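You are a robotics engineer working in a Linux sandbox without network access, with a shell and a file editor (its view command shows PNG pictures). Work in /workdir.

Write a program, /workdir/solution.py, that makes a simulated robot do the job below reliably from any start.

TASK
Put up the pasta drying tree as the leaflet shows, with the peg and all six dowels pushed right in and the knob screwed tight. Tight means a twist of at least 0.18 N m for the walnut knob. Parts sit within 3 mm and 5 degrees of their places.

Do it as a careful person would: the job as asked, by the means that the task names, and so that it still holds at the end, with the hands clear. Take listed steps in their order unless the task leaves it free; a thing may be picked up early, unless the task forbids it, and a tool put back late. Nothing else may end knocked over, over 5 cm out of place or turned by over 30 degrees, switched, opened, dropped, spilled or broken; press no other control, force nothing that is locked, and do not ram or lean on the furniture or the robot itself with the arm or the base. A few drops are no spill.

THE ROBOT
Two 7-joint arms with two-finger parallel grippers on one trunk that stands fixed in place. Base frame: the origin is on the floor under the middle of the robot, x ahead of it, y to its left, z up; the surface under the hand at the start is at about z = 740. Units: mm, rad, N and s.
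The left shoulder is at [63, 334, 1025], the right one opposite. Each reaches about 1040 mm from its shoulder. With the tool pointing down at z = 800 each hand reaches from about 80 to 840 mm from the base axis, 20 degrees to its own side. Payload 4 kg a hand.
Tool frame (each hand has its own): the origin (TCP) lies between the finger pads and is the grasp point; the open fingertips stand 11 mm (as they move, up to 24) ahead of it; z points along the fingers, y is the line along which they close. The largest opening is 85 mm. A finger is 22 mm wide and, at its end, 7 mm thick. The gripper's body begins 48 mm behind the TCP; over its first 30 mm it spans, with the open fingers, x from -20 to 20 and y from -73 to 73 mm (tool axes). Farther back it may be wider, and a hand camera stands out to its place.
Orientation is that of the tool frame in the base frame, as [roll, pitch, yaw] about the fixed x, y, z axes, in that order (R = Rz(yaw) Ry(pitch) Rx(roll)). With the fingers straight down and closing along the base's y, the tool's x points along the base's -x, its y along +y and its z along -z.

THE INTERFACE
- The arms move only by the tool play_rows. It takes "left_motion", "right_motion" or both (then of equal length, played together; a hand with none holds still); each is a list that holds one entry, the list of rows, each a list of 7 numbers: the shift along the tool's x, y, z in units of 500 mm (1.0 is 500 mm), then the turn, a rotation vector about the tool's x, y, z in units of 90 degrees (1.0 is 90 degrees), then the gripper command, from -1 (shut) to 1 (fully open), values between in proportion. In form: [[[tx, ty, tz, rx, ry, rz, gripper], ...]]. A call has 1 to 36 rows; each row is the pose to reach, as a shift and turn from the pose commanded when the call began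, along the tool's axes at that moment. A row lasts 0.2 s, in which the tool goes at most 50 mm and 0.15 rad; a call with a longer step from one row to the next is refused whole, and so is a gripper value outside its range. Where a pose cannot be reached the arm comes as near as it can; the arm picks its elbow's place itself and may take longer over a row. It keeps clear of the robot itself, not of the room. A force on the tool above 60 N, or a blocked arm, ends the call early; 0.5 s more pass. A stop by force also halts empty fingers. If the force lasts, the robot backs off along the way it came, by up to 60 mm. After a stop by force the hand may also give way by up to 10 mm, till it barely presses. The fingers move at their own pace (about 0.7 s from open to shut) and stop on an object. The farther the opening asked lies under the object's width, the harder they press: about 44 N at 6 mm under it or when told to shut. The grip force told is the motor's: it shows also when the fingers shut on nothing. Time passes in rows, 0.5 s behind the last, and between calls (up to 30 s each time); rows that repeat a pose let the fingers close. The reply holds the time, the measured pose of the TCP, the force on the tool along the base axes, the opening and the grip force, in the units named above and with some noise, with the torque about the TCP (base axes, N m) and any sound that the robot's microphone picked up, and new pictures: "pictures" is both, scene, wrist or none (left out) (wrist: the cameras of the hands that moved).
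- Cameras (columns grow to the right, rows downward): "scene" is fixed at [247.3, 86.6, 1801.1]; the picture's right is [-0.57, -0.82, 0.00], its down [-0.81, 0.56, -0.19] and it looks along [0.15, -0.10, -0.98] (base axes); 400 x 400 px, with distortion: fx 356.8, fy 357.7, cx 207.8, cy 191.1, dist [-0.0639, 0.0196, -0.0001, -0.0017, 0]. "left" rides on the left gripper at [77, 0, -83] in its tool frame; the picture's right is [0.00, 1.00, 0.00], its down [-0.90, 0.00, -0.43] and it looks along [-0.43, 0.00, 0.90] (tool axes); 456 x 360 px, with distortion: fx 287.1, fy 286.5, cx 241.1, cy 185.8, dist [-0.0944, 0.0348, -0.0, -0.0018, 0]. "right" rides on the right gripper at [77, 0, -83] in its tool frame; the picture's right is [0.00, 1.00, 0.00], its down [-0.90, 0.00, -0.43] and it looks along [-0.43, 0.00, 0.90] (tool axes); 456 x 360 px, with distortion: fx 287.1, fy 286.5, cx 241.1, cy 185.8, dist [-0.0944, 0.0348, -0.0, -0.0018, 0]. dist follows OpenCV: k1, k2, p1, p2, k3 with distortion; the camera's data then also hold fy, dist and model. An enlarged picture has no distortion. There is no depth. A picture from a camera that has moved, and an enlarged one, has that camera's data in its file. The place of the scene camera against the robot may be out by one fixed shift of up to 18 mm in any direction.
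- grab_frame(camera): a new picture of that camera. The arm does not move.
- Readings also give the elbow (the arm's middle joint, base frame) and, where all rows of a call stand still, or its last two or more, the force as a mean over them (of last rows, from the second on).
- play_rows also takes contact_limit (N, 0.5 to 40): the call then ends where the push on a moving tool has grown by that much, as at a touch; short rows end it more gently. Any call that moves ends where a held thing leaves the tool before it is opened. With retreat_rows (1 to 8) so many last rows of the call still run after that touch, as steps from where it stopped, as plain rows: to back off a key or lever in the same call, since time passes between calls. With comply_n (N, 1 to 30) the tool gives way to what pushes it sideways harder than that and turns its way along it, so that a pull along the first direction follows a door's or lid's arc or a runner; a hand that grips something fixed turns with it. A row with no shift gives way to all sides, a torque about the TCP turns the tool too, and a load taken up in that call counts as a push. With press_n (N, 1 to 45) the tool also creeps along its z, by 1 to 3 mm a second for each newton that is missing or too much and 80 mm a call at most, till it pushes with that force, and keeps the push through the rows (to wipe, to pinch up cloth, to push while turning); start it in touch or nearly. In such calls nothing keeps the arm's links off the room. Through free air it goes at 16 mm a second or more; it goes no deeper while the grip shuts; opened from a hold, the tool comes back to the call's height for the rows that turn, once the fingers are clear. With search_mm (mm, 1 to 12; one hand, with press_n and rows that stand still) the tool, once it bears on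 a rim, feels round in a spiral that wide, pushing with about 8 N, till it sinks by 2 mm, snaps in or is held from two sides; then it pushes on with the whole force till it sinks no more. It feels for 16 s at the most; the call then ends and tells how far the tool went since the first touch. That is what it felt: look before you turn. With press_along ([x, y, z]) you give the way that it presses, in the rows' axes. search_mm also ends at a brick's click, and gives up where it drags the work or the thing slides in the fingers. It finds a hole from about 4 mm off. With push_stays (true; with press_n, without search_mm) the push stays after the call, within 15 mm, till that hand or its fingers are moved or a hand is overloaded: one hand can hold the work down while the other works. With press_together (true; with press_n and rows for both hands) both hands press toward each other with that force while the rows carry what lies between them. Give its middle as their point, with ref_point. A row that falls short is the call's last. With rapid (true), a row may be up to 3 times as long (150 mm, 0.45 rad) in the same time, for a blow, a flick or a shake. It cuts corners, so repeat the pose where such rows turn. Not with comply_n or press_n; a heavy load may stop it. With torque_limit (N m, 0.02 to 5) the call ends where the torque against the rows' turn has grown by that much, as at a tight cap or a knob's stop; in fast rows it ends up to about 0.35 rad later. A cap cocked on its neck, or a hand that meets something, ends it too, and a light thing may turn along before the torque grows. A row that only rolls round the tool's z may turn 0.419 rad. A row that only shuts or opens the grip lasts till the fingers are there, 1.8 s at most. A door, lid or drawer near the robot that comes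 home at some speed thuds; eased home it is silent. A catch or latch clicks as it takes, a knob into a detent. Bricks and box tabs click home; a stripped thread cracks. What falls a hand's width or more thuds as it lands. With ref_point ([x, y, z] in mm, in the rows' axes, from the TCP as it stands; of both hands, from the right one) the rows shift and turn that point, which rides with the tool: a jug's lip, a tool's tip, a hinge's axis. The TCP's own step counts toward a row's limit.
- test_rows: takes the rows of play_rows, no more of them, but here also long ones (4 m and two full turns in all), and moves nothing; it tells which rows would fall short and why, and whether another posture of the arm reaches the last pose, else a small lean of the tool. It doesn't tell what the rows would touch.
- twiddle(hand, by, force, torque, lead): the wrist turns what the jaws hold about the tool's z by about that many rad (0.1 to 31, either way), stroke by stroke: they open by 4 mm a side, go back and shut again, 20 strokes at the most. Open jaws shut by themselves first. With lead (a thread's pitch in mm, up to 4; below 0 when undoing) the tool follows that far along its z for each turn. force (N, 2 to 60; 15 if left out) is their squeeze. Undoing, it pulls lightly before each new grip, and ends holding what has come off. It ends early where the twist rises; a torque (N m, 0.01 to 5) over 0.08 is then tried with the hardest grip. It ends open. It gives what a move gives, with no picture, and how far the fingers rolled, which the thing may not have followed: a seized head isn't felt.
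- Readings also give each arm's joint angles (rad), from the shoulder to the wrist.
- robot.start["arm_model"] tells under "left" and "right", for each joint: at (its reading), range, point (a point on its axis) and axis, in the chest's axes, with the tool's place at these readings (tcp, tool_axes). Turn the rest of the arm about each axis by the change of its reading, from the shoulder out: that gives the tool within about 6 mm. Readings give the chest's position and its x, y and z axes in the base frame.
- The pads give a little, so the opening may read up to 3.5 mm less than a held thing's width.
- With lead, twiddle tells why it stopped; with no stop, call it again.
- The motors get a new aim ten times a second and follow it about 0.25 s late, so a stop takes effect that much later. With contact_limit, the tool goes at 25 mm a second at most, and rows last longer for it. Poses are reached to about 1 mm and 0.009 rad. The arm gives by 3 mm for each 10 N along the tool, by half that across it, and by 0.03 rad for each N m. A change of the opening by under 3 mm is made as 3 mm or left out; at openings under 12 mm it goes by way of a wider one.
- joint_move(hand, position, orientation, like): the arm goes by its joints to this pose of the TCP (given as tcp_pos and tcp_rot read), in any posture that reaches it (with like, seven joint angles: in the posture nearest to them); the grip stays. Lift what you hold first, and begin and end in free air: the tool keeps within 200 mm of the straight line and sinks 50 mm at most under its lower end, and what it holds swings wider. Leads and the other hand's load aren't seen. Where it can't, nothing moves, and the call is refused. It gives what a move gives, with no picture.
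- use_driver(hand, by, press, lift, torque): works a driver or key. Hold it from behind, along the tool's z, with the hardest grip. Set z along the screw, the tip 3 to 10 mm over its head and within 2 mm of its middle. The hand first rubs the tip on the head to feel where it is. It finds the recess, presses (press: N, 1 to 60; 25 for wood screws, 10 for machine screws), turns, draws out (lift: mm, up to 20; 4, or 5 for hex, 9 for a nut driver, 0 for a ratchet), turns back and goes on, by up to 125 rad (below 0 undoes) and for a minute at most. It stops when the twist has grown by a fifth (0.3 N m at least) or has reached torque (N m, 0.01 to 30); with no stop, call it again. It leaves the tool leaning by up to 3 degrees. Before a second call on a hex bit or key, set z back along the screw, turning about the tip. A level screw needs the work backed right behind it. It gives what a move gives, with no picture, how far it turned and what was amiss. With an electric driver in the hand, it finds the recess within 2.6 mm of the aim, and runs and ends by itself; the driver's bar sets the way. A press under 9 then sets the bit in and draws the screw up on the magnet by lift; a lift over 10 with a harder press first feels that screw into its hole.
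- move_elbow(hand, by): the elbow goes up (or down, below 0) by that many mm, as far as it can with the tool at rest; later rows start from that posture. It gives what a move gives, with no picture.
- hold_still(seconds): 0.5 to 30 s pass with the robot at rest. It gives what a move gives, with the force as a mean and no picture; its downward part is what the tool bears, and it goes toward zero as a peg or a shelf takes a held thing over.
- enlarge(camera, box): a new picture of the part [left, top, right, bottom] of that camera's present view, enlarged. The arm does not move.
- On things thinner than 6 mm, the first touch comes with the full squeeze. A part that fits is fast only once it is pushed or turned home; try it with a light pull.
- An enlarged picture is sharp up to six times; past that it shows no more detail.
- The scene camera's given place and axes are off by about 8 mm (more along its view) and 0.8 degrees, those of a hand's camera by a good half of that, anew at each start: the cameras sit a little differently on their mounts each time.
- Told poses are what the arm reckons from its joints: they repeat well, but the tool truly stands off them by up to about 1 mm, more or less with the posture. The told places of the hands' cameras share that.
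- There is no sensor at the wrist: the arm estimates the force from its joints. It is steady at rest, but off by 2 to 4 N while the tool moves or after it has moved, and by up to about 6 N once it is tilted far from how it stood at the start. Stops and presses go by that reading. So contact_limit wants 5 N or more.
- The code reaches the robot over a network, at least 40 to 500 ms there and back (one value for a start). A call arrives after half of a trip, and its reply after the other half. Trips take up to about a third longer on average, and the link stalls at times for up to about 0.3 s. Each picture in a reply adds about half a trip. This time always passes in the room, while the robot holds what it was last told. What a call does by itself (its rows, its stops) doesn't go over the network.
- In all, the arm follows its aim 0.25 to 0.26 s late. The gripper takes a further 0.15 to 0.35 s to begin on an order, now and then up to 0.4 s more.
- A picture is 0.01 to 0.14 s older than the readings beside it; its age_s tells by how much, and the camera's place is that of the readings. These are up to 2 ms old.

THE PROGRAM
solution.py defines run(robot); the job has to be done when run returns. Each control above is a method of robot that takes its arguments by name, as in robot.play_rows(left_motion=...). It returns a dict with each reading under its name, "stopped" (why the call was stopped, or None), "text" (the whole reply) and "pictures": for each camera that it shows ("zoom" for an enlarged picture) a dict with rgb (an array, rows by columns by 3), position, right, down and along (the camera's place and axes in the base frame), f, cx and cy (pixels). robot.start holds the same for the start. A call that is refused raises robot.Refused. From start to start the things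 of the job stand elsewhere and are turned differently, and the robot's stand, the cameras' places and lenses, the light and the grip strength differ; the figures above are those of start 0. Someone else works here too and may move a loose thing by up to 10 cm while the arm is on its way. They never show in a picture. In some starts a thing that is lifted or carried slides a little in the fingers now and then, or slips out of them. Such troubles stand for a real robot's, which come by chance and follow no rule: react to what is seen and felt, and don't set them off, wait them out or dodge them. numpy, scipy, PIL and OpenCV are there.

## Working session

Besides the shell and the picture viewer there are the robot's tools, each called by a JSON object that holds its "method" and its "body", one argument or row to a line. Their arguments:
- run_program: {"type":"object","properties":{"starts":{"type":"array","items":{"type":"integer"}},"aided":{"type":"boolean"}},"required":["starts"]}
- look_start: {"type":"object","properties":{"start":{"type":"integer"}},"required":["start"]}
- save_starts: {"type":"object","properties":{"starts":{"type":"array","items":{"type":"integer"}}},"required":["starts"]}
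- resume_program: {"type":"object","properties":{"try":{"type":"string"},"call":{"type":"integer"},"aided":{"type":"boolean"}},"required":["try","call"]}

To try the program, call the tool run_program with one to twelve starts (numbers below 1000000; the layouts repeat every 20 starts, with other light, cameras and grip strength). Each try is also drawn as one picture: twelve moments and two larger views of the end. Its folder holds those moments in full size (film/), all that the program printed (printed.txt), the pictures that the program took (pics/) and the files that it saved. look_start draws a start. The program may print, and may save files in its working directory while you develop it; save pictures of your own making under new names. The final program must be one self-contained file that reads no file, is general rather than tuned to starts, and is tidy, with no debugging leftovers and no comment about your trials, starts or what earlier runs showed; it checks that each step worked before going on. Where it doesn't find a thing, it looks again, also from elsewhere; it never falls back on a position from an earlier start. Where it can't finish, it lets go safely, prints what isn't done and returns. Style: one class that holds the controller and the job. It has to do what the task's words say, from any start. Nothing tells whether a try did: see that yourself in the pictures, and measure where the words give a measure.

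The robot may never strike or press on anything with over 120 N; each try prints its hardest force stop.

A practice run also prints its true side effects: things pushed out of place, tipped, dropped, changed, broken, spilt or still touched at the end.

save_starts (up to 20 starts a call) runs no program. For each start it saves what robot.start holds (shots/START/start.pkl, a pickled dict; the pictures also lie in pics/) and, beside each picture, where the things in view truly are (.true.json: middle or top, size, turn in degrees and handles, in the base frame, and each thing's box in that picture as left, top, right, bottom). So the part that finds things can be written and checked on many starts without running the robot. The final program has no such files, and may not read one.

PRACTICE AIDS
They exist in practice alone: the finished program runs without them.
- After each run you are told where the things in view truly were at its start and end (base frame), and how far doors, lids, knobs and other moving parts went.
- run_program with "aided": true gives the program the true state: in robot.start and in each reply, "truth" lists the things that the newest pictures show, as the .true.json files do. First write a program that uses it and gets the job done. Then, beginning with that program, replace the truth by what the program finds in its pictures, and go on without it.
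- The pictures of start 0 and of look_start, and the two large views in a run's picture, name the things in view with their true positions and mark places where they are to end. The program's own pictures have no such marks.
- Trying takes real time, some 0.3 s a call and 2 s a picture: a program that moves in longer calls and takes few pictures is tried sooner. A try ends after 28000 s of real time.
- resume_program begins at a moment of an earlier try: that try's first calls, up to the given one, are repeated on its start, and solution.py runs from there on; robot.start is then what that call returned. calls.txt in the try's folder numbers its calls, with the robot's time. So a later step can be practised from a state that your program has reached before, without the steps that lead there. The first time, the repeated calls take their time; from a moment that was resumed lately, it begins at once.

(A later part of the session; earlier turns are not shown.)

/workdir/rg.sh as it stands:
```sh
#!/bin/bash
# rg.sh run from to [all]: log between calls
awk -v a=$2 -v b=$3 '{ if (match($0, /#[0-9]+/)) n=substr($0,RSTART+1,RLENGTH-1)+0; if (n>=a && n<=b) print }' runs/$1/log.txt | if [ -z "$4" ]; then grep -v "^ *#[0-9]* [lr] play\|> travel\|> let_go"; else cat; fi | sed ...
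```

```bash
cd /workdir && sed -n 860,1190p src/b_job.py
```

```text
        joint.force = max(force, joint.force)
        self.squeeze(1, -mended)
        return felt

    def dowel_depth(self, joint):
        """Measures how deep a dowel sits, from where its outer end and the head are in one picture."""
        view = self.look("left", np.vstack([extent(self.body(name)) for name in (joint.name, "head")]))
        self.refit_tree("head", view, [2.5, 2.5, 0.7, 0.006, 0.006, 0.025], self.middle("head"))
        starts = [self.hole(joint) @ shift(z=depth - 75) for depth in np.arange(20, 4, -1.5)]
        score = self.refit(joint.name, view, [0.15, 0.15, 1.5, 0.025, 0.025, 0.001], self.hole(joint), starts)
        return self.depth(joint) if score > SURE_FIT and self.coloured(joint.name, view) else None

    def dowel_end(self, joint):
        """Measures a dowel from both sides, which shows how far it droops; tells where its outer end is."""
        above, views = self.tool("left"), []
        for aside in (-45, 45):
            self.glide("left", above @ shift(y=aside))
            views.append(self.look("left", extent(self.body(joint.name))))
        if not self.refit(joint.name, views[1], [0.7, 0.7, 3, 0.04, 0.04, 0.001], self.hole(joint), earlier=views[:1]):
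            raise RuntimeError(f"the {joint.name} is not where it was")
        return moved(self.where[joint.name], [0, 0, -75])

    def push_by_end(self, joint):
        """Pushes a dowel that sits in its hole further in, with the edge of the shut fingers against its end.
        They lean, since the wrist is too weak for a hard push across the hand."""
        end, hole = self.dowel_end(joint), self.hole(joint)
        way, sag = hole[:3, 2], hole[2, 3] - end[2]
        touches = {tilt: prod(end + 0.7 * UP, bearing(-way), -tilt, 0) for tilt in (35, 45, 25, 12)}
        back = frame(-15 * way)
        touch = touches[min(touches, key=lambda t: self.burden("left", [back @ touches[t]], 0, self.tree)
                            + abs(t - 37) / 6)]
        self.set_fingers("left", 0)
        self.travel("left", back @ touch)
        self.way_out["left"] = back @ touch
        if self.glide("left", frame(11 * way) @ touch, step=2, contact_limit=6):
            span = gap(self.tool("left"), self.tool("right"))[0]
            if norm(np.subtract(*self.squeeze(7, [sag * UP, 0 * UP]))) > span - 4:
                joint.felt = self.squeeze_in(joint, self.depth(joint), 21, HARD_PUSH)
        self.glide("left", back @ self.tool("left"))
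        del self.way_out["left"]

    # ------------------------------------------------------------ the steps

    def set_foot(self):
        """Sets the foot where both hands can work on it, with its cross hole towards the right hand.
        Loose parts that lie in the way are laid aside first."""
        here = self.where["foot"]
        spots = np.vstack([here[:2, 3], TREE_SPOT + np.mgrid[-45:106:15, -90:91:15].reshape(2, -1).T])
        clear = {name: cdist(spots, moved(pose, kind(name).skin)[:, :2]).min(1) - 80
                 for name, pose in self.where.items() if name != "foot"}
        behind = self.backdrop.query(np.c_[spots, np.full(len(spots), TABLE + 229)])[0]
        away = norm(spots - TREE_SPOT, axis=1)
        cost = np.clip(away - 50, 0, None) + 0.2 * norm(spots - here[:2, 3], axis=1) + 3 * np.clip(210 - behind, 0, None)
        for name, room in clear.items():
            cost += np.clip(90 - 2 * room, 0, 60 if name in STACK else 500) + 30 * (room < 15)
        if "rest" in self.where:
            cost += np.clip(300 - norm(spots - self.middle("rest")[:2], axis=1), 0, None)
        best = (cost - 15 * (np.arange(len(spots)) == 0)).argmin()
        ends = [shift(*spots[best], TABLE) @ turn("z", PEG_HEADING) @ half for half in HALVES]
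        for name in STACK:
            if name in clear and clear[name][best] < 15:
                self.relay("right", name, kind(name).grips, [moved(ends[0], kind("foot").skin * [1.3, 1.3, 1])])
        if not any(gap(here, end)[0] < 20 and gap(here, end)[1] < 15 for end in ends):
            self.carry("right", "foot", ends, kind("foot").grips)

    def fit_post(self):
        self.lay_ready("right", "post")
        self.push_in(self.bring("right", "post", 10), (6, 12, 18), 38.5)

    def hold_post(self, side):
        """Grips the post low down with the left hand, from about this side."""
        holds = [grip(frame(self.middle("foot") + 79 * UP), side + a, -70, 22, 13).pose for a in (-30, 30)]
        hold = min(holds, key=lambda p: self.burden("left", [p, p @ shift(z=-60)], 40, self.tree))
        self.set_fingers("left", 46)
        self.travel("left", hold @ shift(z=-60))
        hold = inv(self.where["foot"]) @ hold
        view = self.look("left", extent(self.body("foot")))
        self.refit_tree("foot", view, [2, 2, 0.7, 0.004, 0.004, 0.04], self.middle("foot"))
        self.hold_tree("left", self.where["foot"] @ hold, 22)

    def peg_depth(self, joint):
        """Measures from the side how deep the peg sits."""
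        hole = self.hole(joint)
        poses = [self.viewpoint("right", hole[:3, 3], bearing(hole[:3, 2]) + side, tilt, 240)
                 for side in (-90, -65, -45, 65, 90) for tilt in (5, 20)]
        self.travel("right", min(poses, key=lambda pose: self.burden("right", [pose], self.opening("right"))))
        view = self.look("right", moved(hole, [(x, y, z) for x in (-35, 35) for y in (-35, 35) for z in (-45, 50)]))
        self.refit_tree("foot", view, [2, 2, 0.7, 0.004, 0.004, 0.03], hole[:3, 3])
        starts = [hole @ shift(z=-out) for out in range(0, 30, 5)]
        if not self.refit("peg", view, [0.3, 0.3, 2.5, 0.02, 0.02, 0.02], hole, starts):
            raise RuntimeError("the peg is not to be seen in the foot")
        return self.depth(joint)

    def nudge_peg(self, joint):
        """Pushes the peg by its end with the shut fingers, harder each time."""
        way = self.hole(joint)[:3, 2]
        touch = prod(moved(self.where["peg"], [0, 0, -22]), bearing(way), 30, 0)
        joint.force, clear = min(joint.force + 12, 36), frame(20 * UP - 20 * way) @ touch
        self.set_fingers("right", 0)
        self.travel("right", clear)
        self.way_out["right"] = clear
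        self.glide("right", frame(-8 * way) @ touch)
        self.glide("right", frame((60 - self.depth(joint)) * way) @ touch, step=2, contact_limit=joint.force)
        self.glide("right", self.way_out.pop("right"))
        self.set_fingers("right", 50)

    def fit_peg(self):
        """Pushes the peg in with the right hand while the left holds the post."""
        if not self.pending:
            self.lay_ready("right", "peg")
        joint = self.pending or self.bring("right", "peg", 8)
        self.hold_post(bearing(self.hole(joint)[:3, 2]))
        if self.pending:
            self.nudge_peg(joint)
        else:
            self.push_in(joint, (11, 16, 22), 12)
        self.pending = joint
        self.let_go("left")
        self.park("left")
        if self.peg_depth(joint) < kind("peg").depth - 1.2:
            raise RuntimeError("the peg is not right in")
        self.pending = None

    def fit_head(self):
        self.lay_ready("right", "head")
        self.push_in(self.bring("right", "head", 20, 38), (6, 12, 18), 24)

    def fit_knob(self):
        """Sets the knob on the stud and screws it down till the twist has risen well past the one asked."""
        if self.pending:
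            self.hold_from_above("knob", kind("knob").grips[0])
        else:
            self.lay_ready("right", "knob")
            joint = self.bring("right", "knob", 10, 20)
            self.line_up(joint)
            self.glide("right", self.inserted(joint, 12), step=2, contact_limit=6)
            if self.depth(joint) < 2:
                raise RuntimeError("the knob does not go on the stud")
            self.press(joint, 2)
            self.joined(joint)
            self.pending = joint
        for _ in range(5):
            if "torque asked" in self.order("twiddle", hand="right", by=12, force=15, torque=KNOB_TWIST, lead=1.0):
                break
        else:
            raise RuntimeError("the knob does not come tight")
        self.let_go("right")
        view = self.look("right", extent(self.body("knob") + self.body("head")))
        self.refit_tree("head", view, [2, 2, 0.7, 0.006, 0.006, 0.06], self.middle("head"))
        if not self.refit("knob", view, [0.5, 0.5, 2, 0.01, 0.01, 0.001], frame(self.middle("knob"))):
            raise RuntimeError("the knob is not to be seen on the head")
        if self.depth(self.pending) < kind("knob").depth - 2.5:
            raise RuntimeError("the knob has stuck before it is down")
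        self.pending = None

    def hold_from_above(self, name, hold, heading=180):
        """Has a look at the head, and grips it or the knob with the right hand, from near this heading."""
        pose = min((sixth @ hold.pose for sixth in SIXTHS),
                   key=lambda pose: abs(wrapped(bearing(-(self.where[name] @ pose)[:3, 0]) - heading)))
        self.view_head(shift(z=45) @ self.where[name] @ pose)
        self.hold_tree("right", self.where[name] @ pose, hold.width)

    def view_head(self, pose):
        if self.asked["right"] < 75:
            self.set_fingers("right", 85)
        self.travel("right", pose)
        view = self.look("right", extent(self.body("head")))
        self.refit_tree("head", view, [3, 3, 0.7, 0.004, 0.004, 0.06], self.middle("head"))

    def turn_tree(self, face, side=DOWEL_SIDE):
        """Turns the tree by its head till a hole looks towards a side.
        The turn goes a little too far and back, which centres the post in its socket."""
        for _ in range(5):
            if abs(self.askew(face, side)) < 8:
                return
            self.hold_from_above("head", ABOVE_DOWELS, 180 - np.clip(self.askew(face, side), -70, 70) / 2)
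            before, width = self.tool("right"), self.opening("right")
            roll = -np.radians(np.clip(self.askew(face, side), -70, 70))
            beyond = roll + 0.045 * np.sign(roll)
            rolls = [*np.linspace(0, beyond, int(abs(roll) / 0.1) + 2)[1:], beyond, beyond, roll, roll]
            self.play("right", np.outer(rolls, [0, 0, 0, 0, 0, 1]))
            if abs(self.opening("right") - width) > 2:
                raise RuntimeError("the head has slipped in the fingers")
            self.move_tree(self.tool("right") @ inv(before))
            self.let_go("right")
        raise RuntimeError("the tree does not turn")

    def brace(self, face):
        """Sets the right hand's fingertips behind the head, on either side of the opposite hole."""
        def behind(distance):
            far = self.where["head"] @ face @ shift(z=58 + distance)
            return prod(far[:3, 3], bearing(far[:3, 2]), -45, 15)

        self.view_head(shift(z=55) @ behind(4))
        self.set_fingers("right", 15)
        self.way_out["right"] = behind(4) @ shift(z=-60)
        self.glide("right", shift(z=28) @ behind(4))
        self.glide("right", behind(0.7), step=3, contact_limit=6)
        if gap(self.tool("right"), behind(0.7))[0] > 3:
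            raise RuntimeError("the right hand does not come down behind the head")

    def movable(self, name):
        return any(self.grip_options(hand, name, self.where[name], kind(name).spare) for hand in SIDE)

    def next_dowel(self):
        """Of the loose dowels that can be gripped, one that the tree will overhang, or else the uppermost."""
        def rank(name):
            distance = norm((self.middle(name) - self.middle("foot"))[:2])
            return distance > 200, distance - 30 * self.middle(name)[2]

        loose = [name for name in DOWELS if name not in self.tree]
        known = sorted((name for name in loose if name in self.where), key=rank)
        ready = (name for name in known if self.lies_ready("left", name, kind(name).grips)
                 or not rank(name)[0] and self.movable(name))
        return next(ready, None) or next(filter(self.movable, known), (known or loose)[0])

    def clear_dowel(self, name, face):
        """Makes sure that a dowel lies ready. If it is out of reach under the tree, the empty hole is turned
        over it meanwhile."""
        if name in self.where and not self.movable(name):
            self.turn_tree(face, bearing(self.middle(name) - self.middle("foot")))
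            self.park("right")
            self.relay("left", name, kind(name).grips, [self.middle("foot") + 170 * np.array(
                [turn("z", angle)[:3, 0] for angle in range(0, 360, 20)])])
            self.turn_tree(face)
        self.lay_ready("left", name)

    def start_dowel(self, name):
        """Takes a dowel and pushes it in as hard as the grip allows."""
        joint = self.bring("left", name, 8)
        self.line_up(joint)
        self.glide("left", self.inserted(joint, 20), step=2, contact_limit=6)
        self.squeeze(7, np.zeros((2, 3)))
        if self.depth(joint) < 4.5:
            self.press(joint, 8, search_mm=5)
        depth = self.depth(joint)
        if depth < 4.5:
            raise RuntimeError(f"the {joint.name} does not go into its hole")
        self.joined(joint)
        self.pending = joint
        joint.felt = self.squeeze_in(joint, depth, 14, 0.6 * self.reading["left_gripper_force"])
        self.let_go("left")

    def finish_dowel(self):
        """Pushes the last dowel by its end till it is seen to be home."""
        joint, pushes, misses = self.pending, 0, 0
        while True:
            viewpoint = self.hole(joint) @ shift(z=-60) @ kind("dowel").grips[0].pose @ shift(z=-50 - 50 * misses)
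            if gap(self.tool("left"), viewpoint)[0] > 25:
                self.travel("left", viewpoint)
            depth = self.dowel_depth(joint)
            if depth is None and misses:
                self.tree.remove(joint.name)
                self.pending = None
                raise RuntimeError(f"the {joint.name} is not to be seen in the head")
            if depth is None:
                misses += 1
            elif depth > kind("dowel").depth - (1.4 if joint.force == HARD_PUSH else 0.8 if joint.felt else 0.2):
                self.pending = None
                return self.glide("left", frame(40 * UP - 90 * self.hole(joint)[:3, 2]) @ self.tool("left"))
            elif pushes == 3:
                raise RuntimeError(f"the {joint.name} does not go right in")
            else:
                self.push_by_end(joint)
                self.set_fingers("left", 26)
                pushes += 1

    def fit_dowel(self):
        """Pushes a dowel in with the left hand while the right backs the head."""
        face = self.face()
        self.turn_tree(face)
        if self.pending:
            self.brace(face)
        else:
            name = self.next_dowel()
            self.clear_dowel(name, face)
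            self.brace(face)
            self.start_dowel(name)
        self.finish_dowel()
        self.let_go("right")

    def fit_foot(self):
        self.calibrate("right")
        self.set_foot()
        self.park("right")
        self.calibrate("left")
        self.park("left")
        if abs(wrapped(bearing(self.where["foot"][:3, 0]) - PEG_HEADING, 180)) > 25:
            raise RuntimeError("the foot's cross hole does not look towards the right hand")
        self.tree.append("foot")

    def remaining(self):
        unfinished = [self.pending.name] if self.pending else []
        return unfinished + [name for name in STACK + DOWELS if name not in self.tree]

    def take_stock(self):
        """Frees the hands and looks for everything anew."""
        self.free_hands()
        if len(self.tree) > 1:
            self.find_tree()
        else:
            self.tree = []
        self.survey()

    def work(self):
        """Does one step after another, and takes stock before the first and after each mishap."""
        mishaps, in_a_row = 0, 0
        while self.remaining() and mishaps < 15 and in_a_row < 5:
            try:
                if in_a_row or not self.where:
                    self.take_stock()
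                getattr(self, "fit_" + family(self.remaining()[0]))()
                in_a_row = 0
            except (RuntimeError, self.robot.Refused) as mishap:
                print(f"Mishap: {mishap}.")
                self.upset.update(map(family, self.remaining()[:1]))
                mishaps, in_a_row = mishaps + 1, in_a_row + 1
        for _ in range(3):
            try:
                self.free_hands()
                break
            except (RuntimeError, self.robot.Refused) as mishap:
                print(f"Mishap: {mishap}.")
        print(f"Not done: {', '.join(self.remaining())}." if self.remaining() else "The tree is up.")


def run(robot):
    DryingTree(robot).work()
```

```bash
cd /workdir && sed -n 1,300p src/a_geom.py
```

```text
"""Puts up the pasta drying tree: post, peg, head, knob and six dowels, in the leaflet's order.

Poses are 4 x 4 matrices in the base frame; lengths are in mm. Parts are found by colour and then
measured by fitting the edges of their models to enlarged pictures of the hand cameras.
"""
from itertools import islice, product
from types import SimpleNamespace as Record

import cv2
import numpy as np
from scipy.optimize import least_squares
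from scipy.spatial import cKDTree
from scipy.spatial.distance import cdist
from scipy.spatial.transform import Rotation

# ---------------------------------------------------------------- poses

EYE = np.eye(4)
UP = np.array([0.0, 0.0, 1.0])
COMPASS = np.array([[1, 0, 0], [0, 1, 0], [-1, 0, 0], [0, -1, 0]])
norm = np.linalg.norm
inv = np.linalg.inv


def rotation(vector):
    return cv2.Rodrigues(np.asarray(vector, float))[0]


def rotvec(matrix):
    return Rotation.from_matrix(matrix[:3, :3]).as_rotvec()


def frame(origin=(0, 0, 0), axes=EYE):
    pose = np.eye(4)
    pose[:3, :3], pose[:3, 3] = axes[:3, :3], origin
    return pose


def shift(x=0.0, y=0.0, z=0.0):
    return frame((x, y, z))


def turn(axis, degrees):
    return frame(axes=rotation(np.eye(3)["xyz".index(axis)] * np.radians(degrees)))


def twist(six):
    return frame(six[:3], rotation(six[3:6]))


def moved(pose, points):
    return np.asarray(points, float) @ pose[:3, :3].T + pose[:3, 3]


def facing(heading, tilt=0.0):
    """Tool axes: fingers down, leaning towards the heading by tilt, with the camera behind them."""
    return turn("z", heading) @ turn("y", 180 - tilt)


def bearing(vector):
    return np.degrees(np.arctan2(vector[1], vector[0]))


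def wrapped(degrees, period=360):
    return (degrees + period / 2) % period - period / 2


def gap(a, b):
    """Distance (mm) and angle (degrees) between two poses."""
    return norm(a[:3, 3] - b[:3, 3]), np.degrees(norm(rotvec(inv(a) @ b)))


def between(a, b, share):
    return frame(a[:3, 3] + share * (b[:3, 3] - a[:3, 3]), a[:3, :3] @ rotation(share * rotvec(inv(a) @ b)))


# ---------------------------------------------------------------- shapes


def solid(sides, profile, at=EYE, hole=False, rings=None):
    """A prism (or, with no sides, a turned body) along z. The profile lists (z, radius to the surface);
    rings are the profile's corners that show as sharp edges."""
    z, r = np.array(profile, float).T
    return Record(sides=sides, z=z, r=r, at=at, back=inv(at), hole=hole,
                  rings=range(len(z)) if rings is None else rings)


def block(low, high, at=EYE):
    low, high = np.array(low, float), np.array(high, float)
    return solid(4, [(-1, 1), (1, 1)], at @ frame((low + high) / 2, np.diag((high - low) / 2)))


def placed(shape, pose):
    return [solid(s.sides, np.c_[s.z, s.r], pose @ s.at, s.hole, s.rings) for s in shape]


ACROSS = turn("y", 90)
FOOT = [solid(0, [(0, 80), (23.9, 80), (25.8, 78.1)], rings=[1]),
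        solid(0, [(25.8, 27), (27.2, 27)], rings=[]),
        solid(6, [(25.8, 15.5), (66, 15.5)], rings=[1]),
        solid(6, [(26, 11.25), (64, 11.25), (66, 13.25), (67, 13.25)], hole=True, rings=[1, 2]),
        solid(4, [(-17, 4.8), (-15.5, 4.8), (-14, 3.4), (14, 3.4), (15.5, 4.8), (17, 4.8)],
              shift(z=47) @ ACROSS, hole=True, rings=[1, 4])]
POST = [solid(6, [(0, 9.5), (1.5, 11), (189.4, 11), (190, 10.4)]),
        solid(6, [(190, 7), (214, 7), (215.5, 5.5)]),
        solid(0, [(215.5, 2.8), (228, 2.8)], rings=[]),
        solid(4, [(-12, 4.5), (-11, 4.5), (-10.2, 3.7), (10.2, 3.7), (11, 4.5), (12, 4.5)],
              shift(z=21) @ ACROSS, hole=True, rings=[1, 2, 3, 4])]
PEG = [solid(4, [(-22, 6.8), (-20.8, 8), (-0.5, 8), (0, 7.5)], rings=[0, 1, 2]),
       solid(4, [(0, 3.25), (38.7, 3.25), (40, 1.95)], rings=[1, 2])]
HEAD = [solid(6, [(0, 27.8), (1.2, 29), (24.8, 29), (26, 27.8)]),
        solid(6, [(-1, 8.75), (0, 8.75), (1.5, 7.25), (24.5, 7.25), (26, 8.75), (27, 8.75)],
              hole=True, rings=[1, 2, 3, 4])]
HEAD += [solid(0, [(11, 5.1), (27.8, 5.1), (29, 6.35), (30, 6.35)], shift(z=13) @ turn("z", 60 * k) @ ACROSS,
               hole=True, rings=[1, 2]) for k in range(6)]
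KNOB = [solid(0, [(0, 11.6), (4, 11.6), (8.9, 14.95), (23, 14.95), (26.5, 13.6), (29, 10.2)], rings=[0]),
        solid(0, [(-1, 3), (0, 3), (12, 3)], hole=True, rings=[1])]
DOWEL = [solid(0, [(-75, 4), (-74, 5), (74, 5), (75, 4)], rings=[])]
REST = [block((-56, -105, 0), (56, 105, 4))] + [block((x, -105, 4), (x + 12, 105, 21)) for x in (-56, 44)]


def within(body, points, skin):
    local = moved(body.back, points)
    if body.sides:
        angle = np.arange(body.sides // 2) * 2 * np.pi / body.sides
        radius = np.abs(local[..., :2] @ np.array([np.cos(angle), np.sin(angle)])).max(-1)
    else:
        radius = np.hypot(local[..., 0], local[..., 1])
    z = local[..., 2]
    return (z > body.z[0] + skin) & (z < body.z[-1] - skin) & (radius < np.interp(z, body.z, body.r) - skin)


def inside(shape, points):
    found = np.any([within(s, points, 0.06) for s in shape if not s.hole], 0)
    for body in shape:
        if body.hole and found.any():
            found[found] = ~within(body, points[found], -0.02)
    return found


def corners(body, count=96):
    """The body's rings of corners, as an array (rings, corners, 3)."""
    n = body.sides or count
    angle = (np.arange(n) + 0.5) * 2 * np.pi / n
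    ring = np.c_[np.cos(angle), np.sin(angle), 0 * angle] / np.cos(np.pi / n) ** (1 if body.sides else 0.5)
    return moved(body.at, ring * body.r[:, None, None] + UP * body.z[:, None, None])


def extent(shape):
    return np.vstack([corners(s, 16).reshape(-1, 3) for s in shape if not s.hole])


def spaced(starts, ends, step):
    """Evenly spaced points on a set of segments, with their directions."""
    length = norm(ends - starts, axis=1)
    total = np.cumsum(length)
    along = np.arange(step / 2, total[-1], step)
    k = np.searchsorted(total, along)
    direction = (ends - starts)[k] / length[k, None]
    return ends[k] - direction * (total[k] - along)[:, None], direction


def outline(shape, camera, step):
    """Points and directions on all edges of a placed shape that the camera could see."""
    starts, ends = [], []
    for body in shape:
        rings = corners(body)
        loops = [rings[k] for k in body.rings]
        if body.sides and not body.hole:
            starts.append(rings[:-1].reshape(-1, 3))
            ends.append(rings[1:].reshape(-1, 3))
        elif not body.hole:
            points = rings.reshape(-1, 3)
            local = moved(inv(camera), points)
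            flat = 1000 * local[:, :2] / np.maximum(local[:, 2:], 5)
            loops.append(points[cv2.convexHull(flat.astype(np.float32), returnPoints=False)[:, 0]])
        starts += loops
        ends += [np.roll(loop, 1, 0) for loop in loops]
    return spaced(np.vstack(starts), np.vstack(ends), step)


def surface(shape, step=7.0):
    """A cloud of points on the outside of a placed shape."""
    cloud = []
    for body in shape:
        if not body.hole:
            rings = corners(body, 48)
            rings = np.concatenate([0 * rings[:1] + rings[0].mean(0), rings, 0 * rings[:1] + rings[-1].mean(0)])
            for a, b in zip(rings[:-1], rings[1:]):
                for share in np.linspace(0, 1, int(norm(b - a, axis=1).max() / step) + 2):
                    loop = a + share * (b - a)
                    cloud.append(spaced(loop, np.roll(loop, 1, 0), step)[0])
    return np.vstack(cloud)


# ---------------------------------------------------------------- the robot's own shape

SIDE = {"left": 1, "right": -1}
JOINT_SIGNS = {"left": np.array([-1, 1, 1, 1, 1, 1, 1]), "right": np.array([1, 1, -1, 1, -1, 1, -1])}
JOINT_RANGE = np.array([3.054, 2.199, 3.054, 2.53, 3.054, 2.042, 3.054])
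UPPER_ARM, FOREARM, HAND = 420.8, 314.3, 309.5


def shoulder(hand):
    return np.array([60.0, 335.0 * SIDE[hand], 1025.0])


def forward(hand, joints):
    """The tool's pose, the elbow and the wrist at these joint angles."""
    angle, axes, points = joints * JOINT_SIGNS[hand], np.eye(3), [shoulder(hand)]
    for k, length in enumerate((UPPER_ARM, FOREARM, HAND)):
        axes = axes @ rotation((0, 0, angle[2 * k])) @ rotation((0, angle[2 * k + 1], 0))
        points.append(points[-1] + length * axes[:, 2])
    return frame(points[3], axes @ rotation((0, 0, angle[6] + np.pi))), points[1], points[2]


def inverse(hand, pose, swivel):
    """The joint angles that give a tool pose with the elbow swung outwards by swivel degrees, with the wrist
    bent either way, and the elbow's place."""
    span = pose[:3, 3] - HAND * pose[:3, 2] - shoulder(hand)
    reach = norm(span)
    if not 250 < reach < UPPER_ARM + FOREARM - 4:
        return []
    line = span / reach
    along = (UPPER_ARM ** 2 - FOREARM ** 2 + reach ** 2) / (2 * reach)
    rise = rotation(-line * SIDE[hand] * np.radians(swivel)) @ (UP - line * line[2])
    elbow = along * line + np.sqrt(UPPER_ARM ** 2 - along ** 2) * rise / norm(rise)
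    angles, axes = [], np.eye(3)
    for link in (elbow, span - elbow, pose[:3, 2]):
        x, y, z = axes.T @ link
        angles += [np.arctan2(y, x), np.arctan2(np.hypot(x, y), z)]
        axes = axes @ rotation((0, 0, angles[-2])) @ rotation((0, angles[-1], 0))
    joints = np.r_[angles, np.radians(bearing(-axes.T @ pose[:3, 0]))] * JOINT_SIGNS[hand]
    flipped = wrapped(joints * [1, 1, 1, 1, 1, -1, 1] + [0, 0, 0, 0, np.pi, 0, np.pi], 2 * np.pi)
    return [(option, shoulder(hand) + elbow) for option in (joints, flipped)]


def stages(hand, start, goal):
    """Splits a move of the joints into stages, in each of which the tool keeps near a straight line."""
    track = np.array([forward(hand, joints)[0][:3, 3] for joints in np.linspace(start, goal, 15)])
    if norm(track - np.linspace(track[0], track[-1], 15), axis=1).max() < 170:
        return [goal]
    return stages(hand, start, (start + goal) / 2) + stages(hand, (start + goal) / 2, goal)


def fingertip(opening):
    """How far the fingertips stand ahead of the TCP."""
    return np.sqrt(57.15 ** 2 - (opening / 2 - 5.1) ** 2) - 32.0


def fingers(opening):
    """Blocks round the fingers and their links, in the tool frame."""
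    y, tip = opening / 2, fingertip(opening)
    lean = np.degrees(np.arcsin((y - 5.1) / 57.15))
    one = [block((-11.8, y, tip - 39), (11.8, y + 8.5, tip + 0.8)),
           block((-14.5, y + 2, tip - 56), (14.5, y + 15, tip - 16)),
           block((-14.5, y + 8, tip - 62), (14.5, y + 34, tip - 40)),
           block((-20.5, -7, -60), (20.5, 7, 7), shift(0, y + 7.6, tip - 44) @ turn("x", -lean)),
           block((-14.5, y + 20, -75), (14.5, 56 + y / 2, tip - 45))]
    return one + placed(one, turn("z", 180))


def hand_balls(opening):
    """Balls (x, y, z, radius) round the hand, in the tool frame."""
    y, tip = opening / 2, fingertip(opening)
    half = [(x, y + 4, tip - z, 5.5) for x in (-6, 6) for z in (5.5, 14)]
    half += [(x, y + 7.5, tip - z, 8) for x in (-6, 6) for z in (23, 34)]
    half += [(x, y + 8, tip - 46, 10) for x in (-11, 11)]
    half += [(0, y + 21, tip - 53, 15), (0, 42 + y / 4, -56, 19), (0, 20, -68, 22), (60, 25, -145, 27)]
    middle = [(0, 0, z, 42) for z in range(-115, -290, -32)]
    middle += [(-40, 0, -88, 21), (-40, 0, -108, 21), (85, 0, -95, 24), (55, 0, -112, 15)]
    return np.vstack([half, np.array(half) * [1, -1, 1, 1], middle])


def ball_chain(a, b, radius):
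    count = int(norm(np.subtract(b, a)) / radius) + 2
    return np.c_[np.linspace(a, b, count), np.full(count, float(radius))]


def ball_gap(a, b):
    return (norm(a[:, None, :3] - b[:, :3], axis=2) - a[:, 3:] - b[:, 3]).min()


# ---------------------------------------------------------------- pictures

WIDTH, HEIGHT = 456, 360
RAY_STEPS = np.r_[0.0, 0.3 * 1.25 ** np.arange(20), np.arange(26, 190, 5)]


def pixels(view, points):
    local = moved(inv(view.camera), points)
    return local[..., :2] / np.maximum(local[..., 2:], 5) * view.f + view.centre


def on_level(view, uv, z):
    """Where the rays through these pixels meet the level z."""
    flat = (np.asarray(uv, float) - view.centre) / view.f
    rays = np.concatenate([flat, np.ones_like(flat[..., :1])], -1) @ view.camera[:3, :3].T
    return view.camera[:3, 3] + rays * (z - view.camera[2, 3]) / np.minimum(rays[..., 2:], -0.05)
```

```bash
cd /workdir && sed -n 300,575p src/a_geom.py
```

```text
def silhouette(view, shape):
    mask = np.zeros((HEIGHT, WIDTH), np.uint8)
    for body in shape:
        if not body.hole:
            uv = np.clip(pixels(view, corners(body, 24).reshape(-1, 3)), -5000, 5000)
            cv2.fillConvexPoly(mask, cv2.convexHull(uv.round().astype(np.int32)), 1)
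    return mask


def drawn(view, shape):
    """The mask of a placed shape in a picture, but for what the fingers hide."""
    return (silhouette(view, shape) > 0) & ~view.blind


def grown(mask, size):
    return cv2.dilate(mask.astype(np.uint8), cv2.getStructuringElement(cv2.MORPH_ELLIPSE, (size, size))) > 0


def tones(rgb):
    """Redness, yellowness and lightness of each pixel, on a log scale."""
    log = np.log(cv2.GaussianBlur(rgb.astype(np.float32), (0, 0), 1.0) + 6)
    return np.dstack([log[..., 0] - log[..., 1], log[..., 1] - log[..., 2], log[..., 1]])


def material(view, name, strictness=0):
    """The mask of a material in a picture, told by its colour against that of the table."""
    red, yellow, light = np.moveaxis(view.tones, 2, 0)
    if name == "walnut":
        mask = (red > 0.07 + 0.025 * strictness) & (yellow < 0.6 * red) & (light < 0.4)
    elif name == "marble":
        mask = (light > 0.42 + 0.1 * strictness) & (red < 0.13) & (yellow < 0.17)
    elif name == "table":
        mask = (abs(red) < 0.07) & (abs(yellow) < 0.09) & (light < 0.42)
    else:
        mask = (red > 0.11) & (yellow > 0.17) & (yellow > 0.6 * red)
        if name == "beech":
            mask &= light - 3 * red > -0.6 + 0.17 * strictness
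    return mask & ~view.blind


def blobs(view, mask, level):
    """The patches of a mask, with their holes filled, measured as if they lay at this level."""
    mask = cv2.morphologyEx(mask.astype(np.uint8), cv2.MORPH_OPEN, np.ones((2, 2), np.uint8), anchor=(0, 0))
    mask = cv2.morphologyEx(mask, cv2.MORPH_CLOSE, np.ones((3, 3), np.uint8))
    rim = grown(np.pad(view.blind[1:-1, 1:-1], 1, constant_values=True), 5)
    found = []
    for contour in cv2.findContours(mask, cv2.RETR_EXTERNAL, cv2.CHAIN_APPROX_NONE)[0]:
        if len(contour) >= 16:
            uv = contour[:, 0]
            edge = on_level(view, uv, level)[:, :2].astype(np.float32)
            m = cv2.moments(edge)
            if m["m00"] > 120:
                size = cv2.minAreaRect(edge)[1]
                patch = cv2.drawContours(np.zeros_like(mask), [contour], 0, 1, -1) > 0
                found.append(Record(middle=np.array([m["m10"] / m["m00"], m["m01"] / m["m00"], level]),
                                    heading=np.degrees(np.arctan2(2 * m["mu11"], m["mu20"] - m["mu02"]) / 2),
                                    length=max(size), width=min(size), uv=uv, edge=edge, patch=patch,
                                    whole=not rim[uv[:, 1], uv[:, 0]].any()))
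    return found


def strands(view, mask, level):
    """The patches of a mask, where those of dowels that touch or cross are told apart."""
    found = []
    for blob in blobs(view, mask, level):
        if blob.width < 16 or not 130 < blob.length < 400:
            found.append(blob)
            continue
        first, last = np.nonzero(np.triu(abs(cdist(blob.edge, blob.edge) - 150) < 9))
        lines = np.linspace(blob.uv[first], blob.uv[last], 40).round().astype(int)
        radius = 5 * view.f / moved(inv(view.camera), blob.middle)[2]
        depth = np.minimum(cv2.distanceTransform((mask & blob.patch).astype(np.uint8), cv2.DIST_L2, 5), radius)
        while len(first):
            values = depth[lines[..., 1], lines[..., 0]] / radius
            best = values.mean(0).argmax()
            if values[:, best].mean() < 0.55:
                break
            patch = cv2.line(np.zeros(mask.shape, np.uint8), *lines[[1, -2], best].tolist(), 1, round(2 * radius))
            found += blobs(view, patch, level)
            depth[patch > 0] = 0
    return found


def lumps(view, mask, level):
    """The patches of a mask, and the pieces of those that show a round part with another beside it."""
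    found = []
    for blob in blobs(view, mask, level):
        found.append(blob)
        _, radius, _, centre = cv2.minMaxLoc(cv2.distanceTransform(blob.patch.astype(np.uint8), cv2.DIST_L2, 5))
        core = cv2.circle(np.zeros(mask.shape, np.uint8), centre, round(1.2 * radius), 1, -1) > 0
        beside = [piece for piece in blobs(view, blob.patch & ~core, level) if piece.patch.sum() > 0.6 * radius ** 2]
        if beside and radius > 13 * view.f / moved(inv(view.camera), blob.middle)[2]:
            found += beside + blobs(view, blob.patch & core, level)
    return found


def disc(view, mask, level, radius):
    """The middle of the disc at this level that the mask fills best, with the least of it round about."""
    x, y = np.mgrid[150:900:4, -600:600:4]
    uv = pixels(view, np.dstack([x, y, 0 * x + level])).astype(np.float32)
    plan = cv2.remap(mask.astype(np.float32), uv[..., 0], uv[..., 1], cv2.INTER_NEAREST)
    out = 4 * np.hypot(*np.mgrid[-30:31, -30:31]) - radius
    best = cv2.filter2D(plan, -1, (out < 0) - 1.5 * ((out > 4) & (out < 36))).argmax()
    return np.array([x.flat[best], y.flat[best], level])


def edge_peaks(view, uv, normals, reach):
    """Offsets along the normals, and strengths (0 to 1), of the colour edges near these pixels."""
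    offsets = np.arange(-reach - 2, reach + 2.01, 0.5)
    tangents = normals[:, ::-1] * [1, -1]
    grid = (uv[:, None, None] + normals[:, None, None] * offsets[:, None, None]
            + tangents[:, None, None] * np.array([-2, 0, 2])[:, None]).reshape(len(uv), -1, 2).astype(np.float32)
    colours = cv2.remap(view.smooth, grid[..., 0], grid[..., 1], cv2.INTER_CUBIC, borderMode=cv2.BORDER_REPLICATE)
    colours = colours.reshape(len(uv), len(offsets), 3, 3).mean(2)
    slope = norm(colours[:, 2:] - colours[:, :-2], axis=2)
    before, here, after = slope[:, :-2], slope[:, 1:-1], slope[:, 2:]
    strength = np.where((here > before) & (here >= after), here, 0)
    place = offsets[2:-2] + 0.25 * (before - after) / np.minimum(before - 2 * here + after, -1e-6)
    best = np.argsort(-strength, 1)[:, :3 + int(reach / 5)]
    strength = np.take_along_axis(strength, best, 1)
    return np.take_along_axis(place, best, 1), strength ** 2 / (strength ** 2 + 16)


def seen_edges(view, shape, others):
    """The visible edge points of a placed shape, their pixels and their normals in the picture."""
    eye = view.camera[:3, 3]
    depth = norm(extent(shape) - eye, axis=1).mean()
    points, directions = outline(shape, view.camera, 4 * depth / view.f)
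    uv = pixels(view, points)
    keep = ((uv > 5) & (uv < [WIDTH - 6, HEIGHT - 6])).all(1)
    for blocker in [shape, view.fingers, *others]:
        rays = (eye - points[keep]) / norm(eye - points[keep], axis=1)[:, None]
        keep[keep] = ~inside(blocker, points[keep, None] + rays[:, None] * RAY_STEPS[:, None]).any(1)
    tangents = pixels(view, points[keep] + 0.1 * directions[keep]) - uv[keep]
    return points[keep], uv[keep], tangents[:, ::-1] * [1, -1] / (norm(tangents, axis=1)[:, None] + 1e-9)


def fit(shape, views, start, spread, pivot, others=()):
    """Refines the pose of a shape from its edges. spread gives the doubt in the start pose, as shifts and
    turns in the frame pivot. The score is the share of the model's visible edges that the pictures confirm;
    it is low too if they fail to confirm the few edges that fix the shape along its axis."""
    spread, x = np.array(spread, float), np.zeros(6)
    draws = np.random.default_rng(0).normal(size=(400, 6)) * np.linspace(0, 1.3, 400)[:, None]

    def change(x):
        return pivot @ twist(x * spread) @ inv(pivot)

    def matches(delta, blur):
        error = offset - (delta @ slopes.T)[..., None]
        return strength * np.exp(-0.5 * (error / blur) ** 2)

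    def settle(delta, blurs):
        for blur in blurs:
            weights = matches(delta, blur)
            rows, best = np.arange(len(weights)), weights.argmax(1)
            weighted = slopes.T * weights[rows, best] / (8 * blur ** 2)
            delta = np.linalg.solve(weighted @ slopes + np.eye(6), weighted @ offset[rows, best] - x)
        return delta

    for stage in range(3):
        slopes, samples = [], []
        for view in views:
            points, uv, normals = seen_edges(view, placed(shape, change(x) @ start), others)
            if len(points):
                nudged = [pixels(view, moved(change(x + 1e-3 * d) @ inv(change(x)), points)) for d in np.eye(6)]
                slopes.append(1e3 * ((np.array(nudged) - uv) * normals).sum(2).T)
                samples.append((view, uv, normals))
        if sum(map(len, slopes)) < 20:
            return Record(pose=start, score=0.0, support=-1e3)
        slopes = np.vstack(slopes)
        reach = np.clip(2.5 * np.percentile(norm(slopes, axis=1), 80), 5, 60) if stage == 0 else 5
        offset, strength = (np.vstack(a) for a in zip(*[edge_peaks(*s, reach) for s in samples]))
        if stage == 0:
            order = np.argsort(-matches(draws, reach / 8).max(2).sum(1))[:6]
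            tries = [settle(d, np.geomspace(max(reach / 6, 1.5), 1, 14)) for d in draws[order]]
            delta = max(tries, key=lambda d: matches(d, 1.0).max(1).sum() - 2 * d @ d)
        else:
            delta = settle(np.zeros(6), np.geomspace(2.0 / stage, 0.7, 10))
        x = x + delta
    agreement = matches(delta, 0.8).max(1)
    endwise = (slopes[:, :3] / spread[:3] @ pivot[:3, :3].T @ start[:3, 2]) ** 2
    score = min(agreement.mean(), 0.15 + (agreement @ endwise + 1) / (endwise.sum() + 1))
    return Record(pose=change(x) @ start, score=score, support=(score - 0.4) * len(agreement))


def centroid(mask):
    m = cv2.moments(mask.astype(np.uint8))
    return np.array([m["m10"], m["m01"]]) / max(m["m00"], 1)


def guesses(view, blob, part, lies, floor):
    """The ways that a part could lie on a floor to make this patch, with their overlaps, the best first."""
    found, middle = [], centroid(blob.patch)
    for lie in lies:
        level = floor + moved(lie, part.middle)[2]
        spot = on_level(view, middle, level)
        for heading in part.headings:
            pose = shift(*spot[:2], floor) @ turn("z", blob.heading + heading) @ lie
            pose = frame(spot - on_level(view, centroid(drawn(view, placed(part.shape, pose))), level)) @ pose
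            mask = drawn(view, placed(part.shape, pose))
            found.append(Record(pose=pose, overlap=(mask & blob.patch).sum() / (mask | blob.patch).sum()))
    return sorted(found, key=lambda guess: -guess.overlap)


# ---------------------------------------------------------------- the parts

TABLE = 740.0
FLIP = turn("x", 180)
SIXTHS = [turn("z", 60 * k) for k in range(6)]
HALVES = SIXTHS[::3]
SLIDES = [shift(z=z) for z in (0, -5, 5, -10, 10, -15, 15)]


def grip(at, heading, tilt, width, beyond, toll=0):
    """The tool's pose on a part, with the fingertips standing `beyond` past the origin of `at`.
    A grip with a toll is taken only where the others are awkward."""
    return Record(pose=at @ facing(heading, tilt) @ shift(z=beyond - fingertip(width)), width=width, toll=toll)


def prod(point, heading, tilt, opening):
    """The tool's pose that sets the foremost edge of the leaning fingertips on a point."""
    return grip(frame(point), heading, tilt, opening, 0).pose @ shift(x=11 * np.sign(tilt))


def part(shape, colour, middle, length, width, lies, headings, grips=(), spare=(), lead=EYE, depth=0.0, twins=(EYE,),
         doubles=(EYE,)):
    """length and width bound its patch in a picture. lies are the pitches and rolls at which it comes to rest:
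    the first is the usual one, the others follow a fall; headings are those worth trying. grips suit its joint,
    spare ones only move it. lead is the frame of the end that goes in first, and depth how far it goes in.
    twins are turns that leave it as it is, and doubles are moves that change its picture but little."""
    cloud = surface(shape, 5.0)
    skin = cloud[np.unique((cloud // 14).astype(int), axis=0, return_index=True)[1]]
    lies = [turn("y", pitch) @ turn("z", roll) @ shift(z=-middle) for pitch, roll in lies]
    return Record(shape=shape, colour=colour, middle=np.array([0, 0, middle]), length=length, width=width,
                  lies=[shift(z=-moved(lie, extent(shape))[:, 2].min()) @ lie for lie in lies], headings=headings,
                  grips=grips, spare=[*grips, *spare], lead=lead, depth=depth, twins=twins, doubles=doubles,
                  cloud=cKDTree(cloud), skin=skin)


SIDEWAYS = inv(ACROSS)
EITHER_WAY, ANY_WAY = (0, 180), range(0, 360, 25)
PARTS = {
    "foot": part(FOOT, "marble", 26, (145, 195), (135, 185), [(0, 0)], [0],
                 [grip(s @ shift(z=44), 90, 0, 31, 0) for s in SIXTHS]),
    "post": part(POST, "beech", 114, (185, 260), (16, 45), [(90, 0), (82, 0), (98, 0)], EITHER_WAY,
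                 [grip(s @ shift(z=95) @ SIDEWAYS, 0, tilt, 25.4, 2.4, toll)
                  for s in SIXTHS for tilt, toll in ((-45, 0), (-33, 2), (-54, 4), (-20, 4))],
                 [grip(s @ shift(z=z) @ SIDEWAYS, heading, tilt, 25.4, 4, abs(z - 105) / 20)
                  for s in SIXTHS for z in (105, 55, 155) for heading in EITHER_WAY for tilt in (0, -25)], FLIP, 40,
                 doubles=[end @ slide @ s for end in (EYE, shift(z=190) @ FLIP) for slide in SLIDES for s in SIXTHS[:3]]),
    "peg": part(PEG, "walnut", 9, (40, 85), (12, 36), [(90, 0), (65, 0), (115, 0)], EITHER_WAY,
                [grip(SIDEWAYS @ shift(-11, 0, -1), 0, 30, 16, 0)],
                [grip(SIDEWAYS @ shift(x=x), heading, tilt, width, beyond, toll)
                 for x, width, toll in ((-9, 16, 0), (28, 6.5, 4)) for heading in EITHER_WAY
                 for tilt, beyond in ((0, 5), (-25, 1.5), (25, 1.5))], shift(z=40), 40),
    "head": part(HEAD, "walnut", 13, (58, 100), (50, 85), [(0, 0), (90, 0), (22, 0), (22, 20), (22, 40)], ANY_WAY,
                 [grip(shift(z=6), 90, 0, 58, 0)],
                 [grip(shift(z=13), 90, -30, 58, 3.5, 1),
                  *(grip(shift(z=13), 0, tilt, 67, 3.5, 3) for tilt in (-90, -45, 0, 45, 90))],
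                 FLIP, 25.5, [s @ flip for s in SIXTHS for flip in (EYE, shift(z=26) @ FLIP)],
                 [turn("z", angle) for angle in (0, 15, 30, 45)]),
    "knob": part(KNOB, "walnut", 14, (25, 55), (22, 42), [(0, 0), (90, 0), (135, 0), (180, 0)], ANY_WAY,
                 [grip(shift(z=6), 0, 0, 30, 0)],
                 [grip(shift(z=15), 0, tilt, 30, 5.5, 1) for tilt in range(-165, 181, 15)], FLIP, 12, SIXTHS),
    "dowel": part(DOWEL, "beech", 0, (130, 175), (5, 19), [(90, 0), (82, 0), (98, 0)], [0],
                  [grip(SIDEWAYS @ shift(x=-x), 180, -tilt, 10, beyond, toll)
                   for x, tilt, beyond, toll in ((19, 40, 8.5, 0), (21, 35, 8.5, 0), (21, 28, -1, 5))],
                  [grip(SIDEWAYS @ shift(x=x), 0, tilt, 10, beyond, abs(x) / 30)
                   for x in (0, -35, 35, -66, 66) for tilt, beyond in ((0, 3.5), (-14, 1.5), (-28, -1), (-42, -3))],
                  shift(z=75), 19, [EYE, FLIP], SLIDES),
    "rest": part(REST, "wood", 10, (190, 245), (105, 185), [(0, 0)], [90]),
}
```

```bash
cd /workdir && ./rg.sh 036_start24 185 260 all | cut -c1-220 | head -150; cat e12.py
```

```text
fit #185 head True score 0.87 at [515.7   6.  969.2] moved [-0.2 -0.1  0. ] rot [ 0.  -0.   1.5]
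fit #185 knob True score 0.79 at [515.7   5.9 996.2] moved [ 0. -0.  0.] rot [ 0.1  0.1 -0. ]
depth knob 12.0
> fit_dowel() #185
> turn_tree([ 14.5 -25.1  13. ]) #185
#186 r play [514.7, 4.4, 1058.7] F[0.2, -0.6, 0.2] T[0.22, 0.22, -0.34] op 85.1/0 
> travel(right, [ 515.6    6.  1040.4]) #186
fit #189 head True score 0.83 at [515.6   5.9 969.3] moved [-0.1 -0.1  0.1] rot [-0.1 -0.   0. ]
> hold_tree(right, [515.6   5.9 995.5], 58) #189
#190 r play [515.7, 6.0, 1030.9] F[-0.2, -1.0, 2.2] T[0.19, 0.07, -0.08] op 85.1/0 
#191 r play [515.3, 6.0, 995.3] F[0.3, -0.8, 0.6] T[0.23, 0.07, -0.11] op 85.1/0 {'contact_limit': 8.0}
#192 r play [515.4, 6.0, 995.3] F[0.3, -0.7, 0.5] T[0.23, 0.06, -0.12] op 58.0/38 
#193 r play [515.5, 6.2, 995.3] F[-0.2, -1.5, 1.9] T[0.36, 0.08, -0.1] op 58.0/37 
> let_go(right) #193
#194 r play [515.5, 6.2, 995.3] F[0.0, -1.6, 2.0] T[0.36, 0.09, -0.1] op 74.3/0 
#195 r play [515.4, 6.0, 1041.0] F[0.7, -1.5, 0.1] T[0.22, -0.06, -0.27] op 74.3/0 
> brace([ 14.5 -25.1  13. ]) #195
#196 r play [515.4, 5.9, 1040.6] F[0.8, -1.5, 0.0] T[0.23, -0.03, -0.28] op 85.1/0 
> travel(right, [ 530.9  -50.5 1034.3]) #196
fit #200 head True score 0.83 at [516.1   6.4 969.1] moved [ 0.5  0.4 -0.2] rot [0.2 0.1 0.1]
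#201 r play [530.8, -50.3, 1034.2] F[1.0, -1.0, 1.9] T[-0.01, -0.01, 0.03] op 14.8/0 
#202 r play [531.4, -50.6, 1006.4] F[0.7, 0.0, 0.0] T[-0.02, -0.06, -0.09] op 15.1/0 
#203 r play [530.4, -46.3, 979.5] F[0.6, -0.5, 0.0] T[0.23, 0.09, 0.26] op 14.8/0 {'contact_limit': 6.0}
> start_dowel(dowel 1) #203
> bring(left, dowel 1, 8) #203
> pick(left, dowel 1, .., ..) #203
#204 l play [289.9, 420.1, 1129.9] F[0.1, -0.7, -1.6] T[0.15, 0.1, -0.05] op 20.9/0 
> travel(left, [515.4 253.  834.6]) #204
fit #210 dowel 1 True score 0.43 at [541.9 269.8 761. ] moved [-1.1  2.2  0. ] rot [-0.   0.  -4.1]
fit #210 dowel 1 True score 0.98 at [539.5 274.3 760.9] moved [-4.  10.  -0.1] rot [-0.   0.   4.4]
!! there is no way to grip the dowel 1
Mishap: there is no way to grip the dowel 1. #210
> take_stock() #210
> free_hands() #210
#211 r play [530.7, -46.7, 979.7] F[1.2, -0.8, 0.4] T[0.05, 0.09, 0.09] op 31.1/0 
#212 r play [543.2, -90.6, 1021.4] F[0.7, -0.8, -0.4] T[0.1, 0.18, -0.04] op 31.1/0 {'contact_limit': 25.0}
#213 l play [514.7, 252.5, 1110.3] F[-1.1, -0.4, -0.4] T[0.1, 0.04, 0.02] op 20.9/0 
> travel(left, [ 290.  420. 1130.]) #213
#215 r play [542.0, -91.2, 1110.2] F[1.7, 0.7, -0.8] T[0.05, 0.02, -0.06] op 30.8/0 
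> travel(right, [ 290. -440. 1130.]) #215
> find_tree() #216
#217 r play [290.5, -440.4, 1129.8] F[0.5, -0.8, 0.6] T[0.13, 0.04, -0.13] op 85.1/0 
> travel(right, [ 500.  -20. 1110.]) #217
> travel(right, [ 450.  -60. 1110.]) #220
> travel(right, [ 290. -440. 1130.]) #225
> survey() #226
> search(left, ..) #226
#227 l play [289.7, 420.1, 1129.9] F[0.8, 0.0, -1.3] T[0.06, 0.29, -0.26] op 85.1/0 
> travel(left, [ 480.  330. 1110.]) #227
seen #230 {'dowel 1': [528.0, 301.0, 761.0], 'dowel 2': [519.0, 334.0, 761.0], 'dowel 3': [488.0, 432.0, 761.0], 'dowel 4': [542.0, 270.0, 761.0], 'do
> study(left, ..) #230
#231 l play [480.1, 329.6, 1110.1] F[0.2, 0.1, -0.7] T[-0.01, 0.05, -0.32] op 85.1/0 
> travel(left, [539.1 358.1 912.2]) #231
#233 l play [539.1, 358.0, 912.1] F[0.0, 0.0, 2.1] T[-0.03, 0.13, -0.11] op 85.1/0 
#236 l play [475.2, 294.3, 912.6] F[1.6, 0.7, -0.8] T[-0.02, 0.17, -0.11] op 85.1/0 
#239 l play [541.9, 291.9, 924.7] F[-0.7, 0.4, -0.1] T[-0.23, -0.25, -0.15] op 85.1/0 
settled #241 dowel 1 score 0.92 at [529.2 306.4 761.2] axis [0.95 0.31 0.01]
settled #241 dowel 1 score 0.93 at [518.6 338.7 761.1] axis [0.95 0.31 0.01]
settled #241 dowel 1 score 0.89 at [539.8 274.  761.3] axis [0.95 0.31 0.01]
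#242 l play [541.7, 291.8, 925.1] F[-0.6, 0.4, 0.0] T[-0.23, -0.24, -0.16] op 85.1/0 
> travel(left, [545.  421.4 912.2]) #242
#244 l play [545.6, 422.4, 912.3] F[0.9, 0.6, -0.2] T[0.04, -0.1, -0.31] op 85.1/0 
#247 l play [480.8, 484.5, 912.9] F[1.0, -0.9, -1.5] T[0.03, 0.08, -0.41] op 85.1/0 
#250 l play [478.3, 419.3, 924.9] F[1.3, -0.3, -1.3] T[-0.01, 0.16, -0.47] op 85.1/0 
settled #252 dowel 3 score 0.77 at [486.  435.3 762.1] axis [ 0.95  0.31 -0.01]
#253 l play [478.3, 419.6, 924.7] F[1.4, -0.3, -1.3] T[-0.01, 0.16, -0.48] op 85.1/0 
> travel(left, [516.2 420.9 922.5]) #253
#255 l play [516.2, 421.1, 922.5] F[0.1, -0.1, -1.2] T[-0.08, 0.11, -0.15] op 85.1/0 
#258 l play [452.8, 357.9, 922.4] F[-0.4, -0.2, -0.6] T[0.1, -0.1, -0.32] op 85.1/0 
_sqi = DryingTree.squeeze_in
def _weak(self, joint, depth, force, limit):
    return _sqi(self, joint, depth, 9, 9) and False if limit < 40 else _sqi(self, joint, depth, force, limit)
DryingTree.squeeze_in = _weak
```

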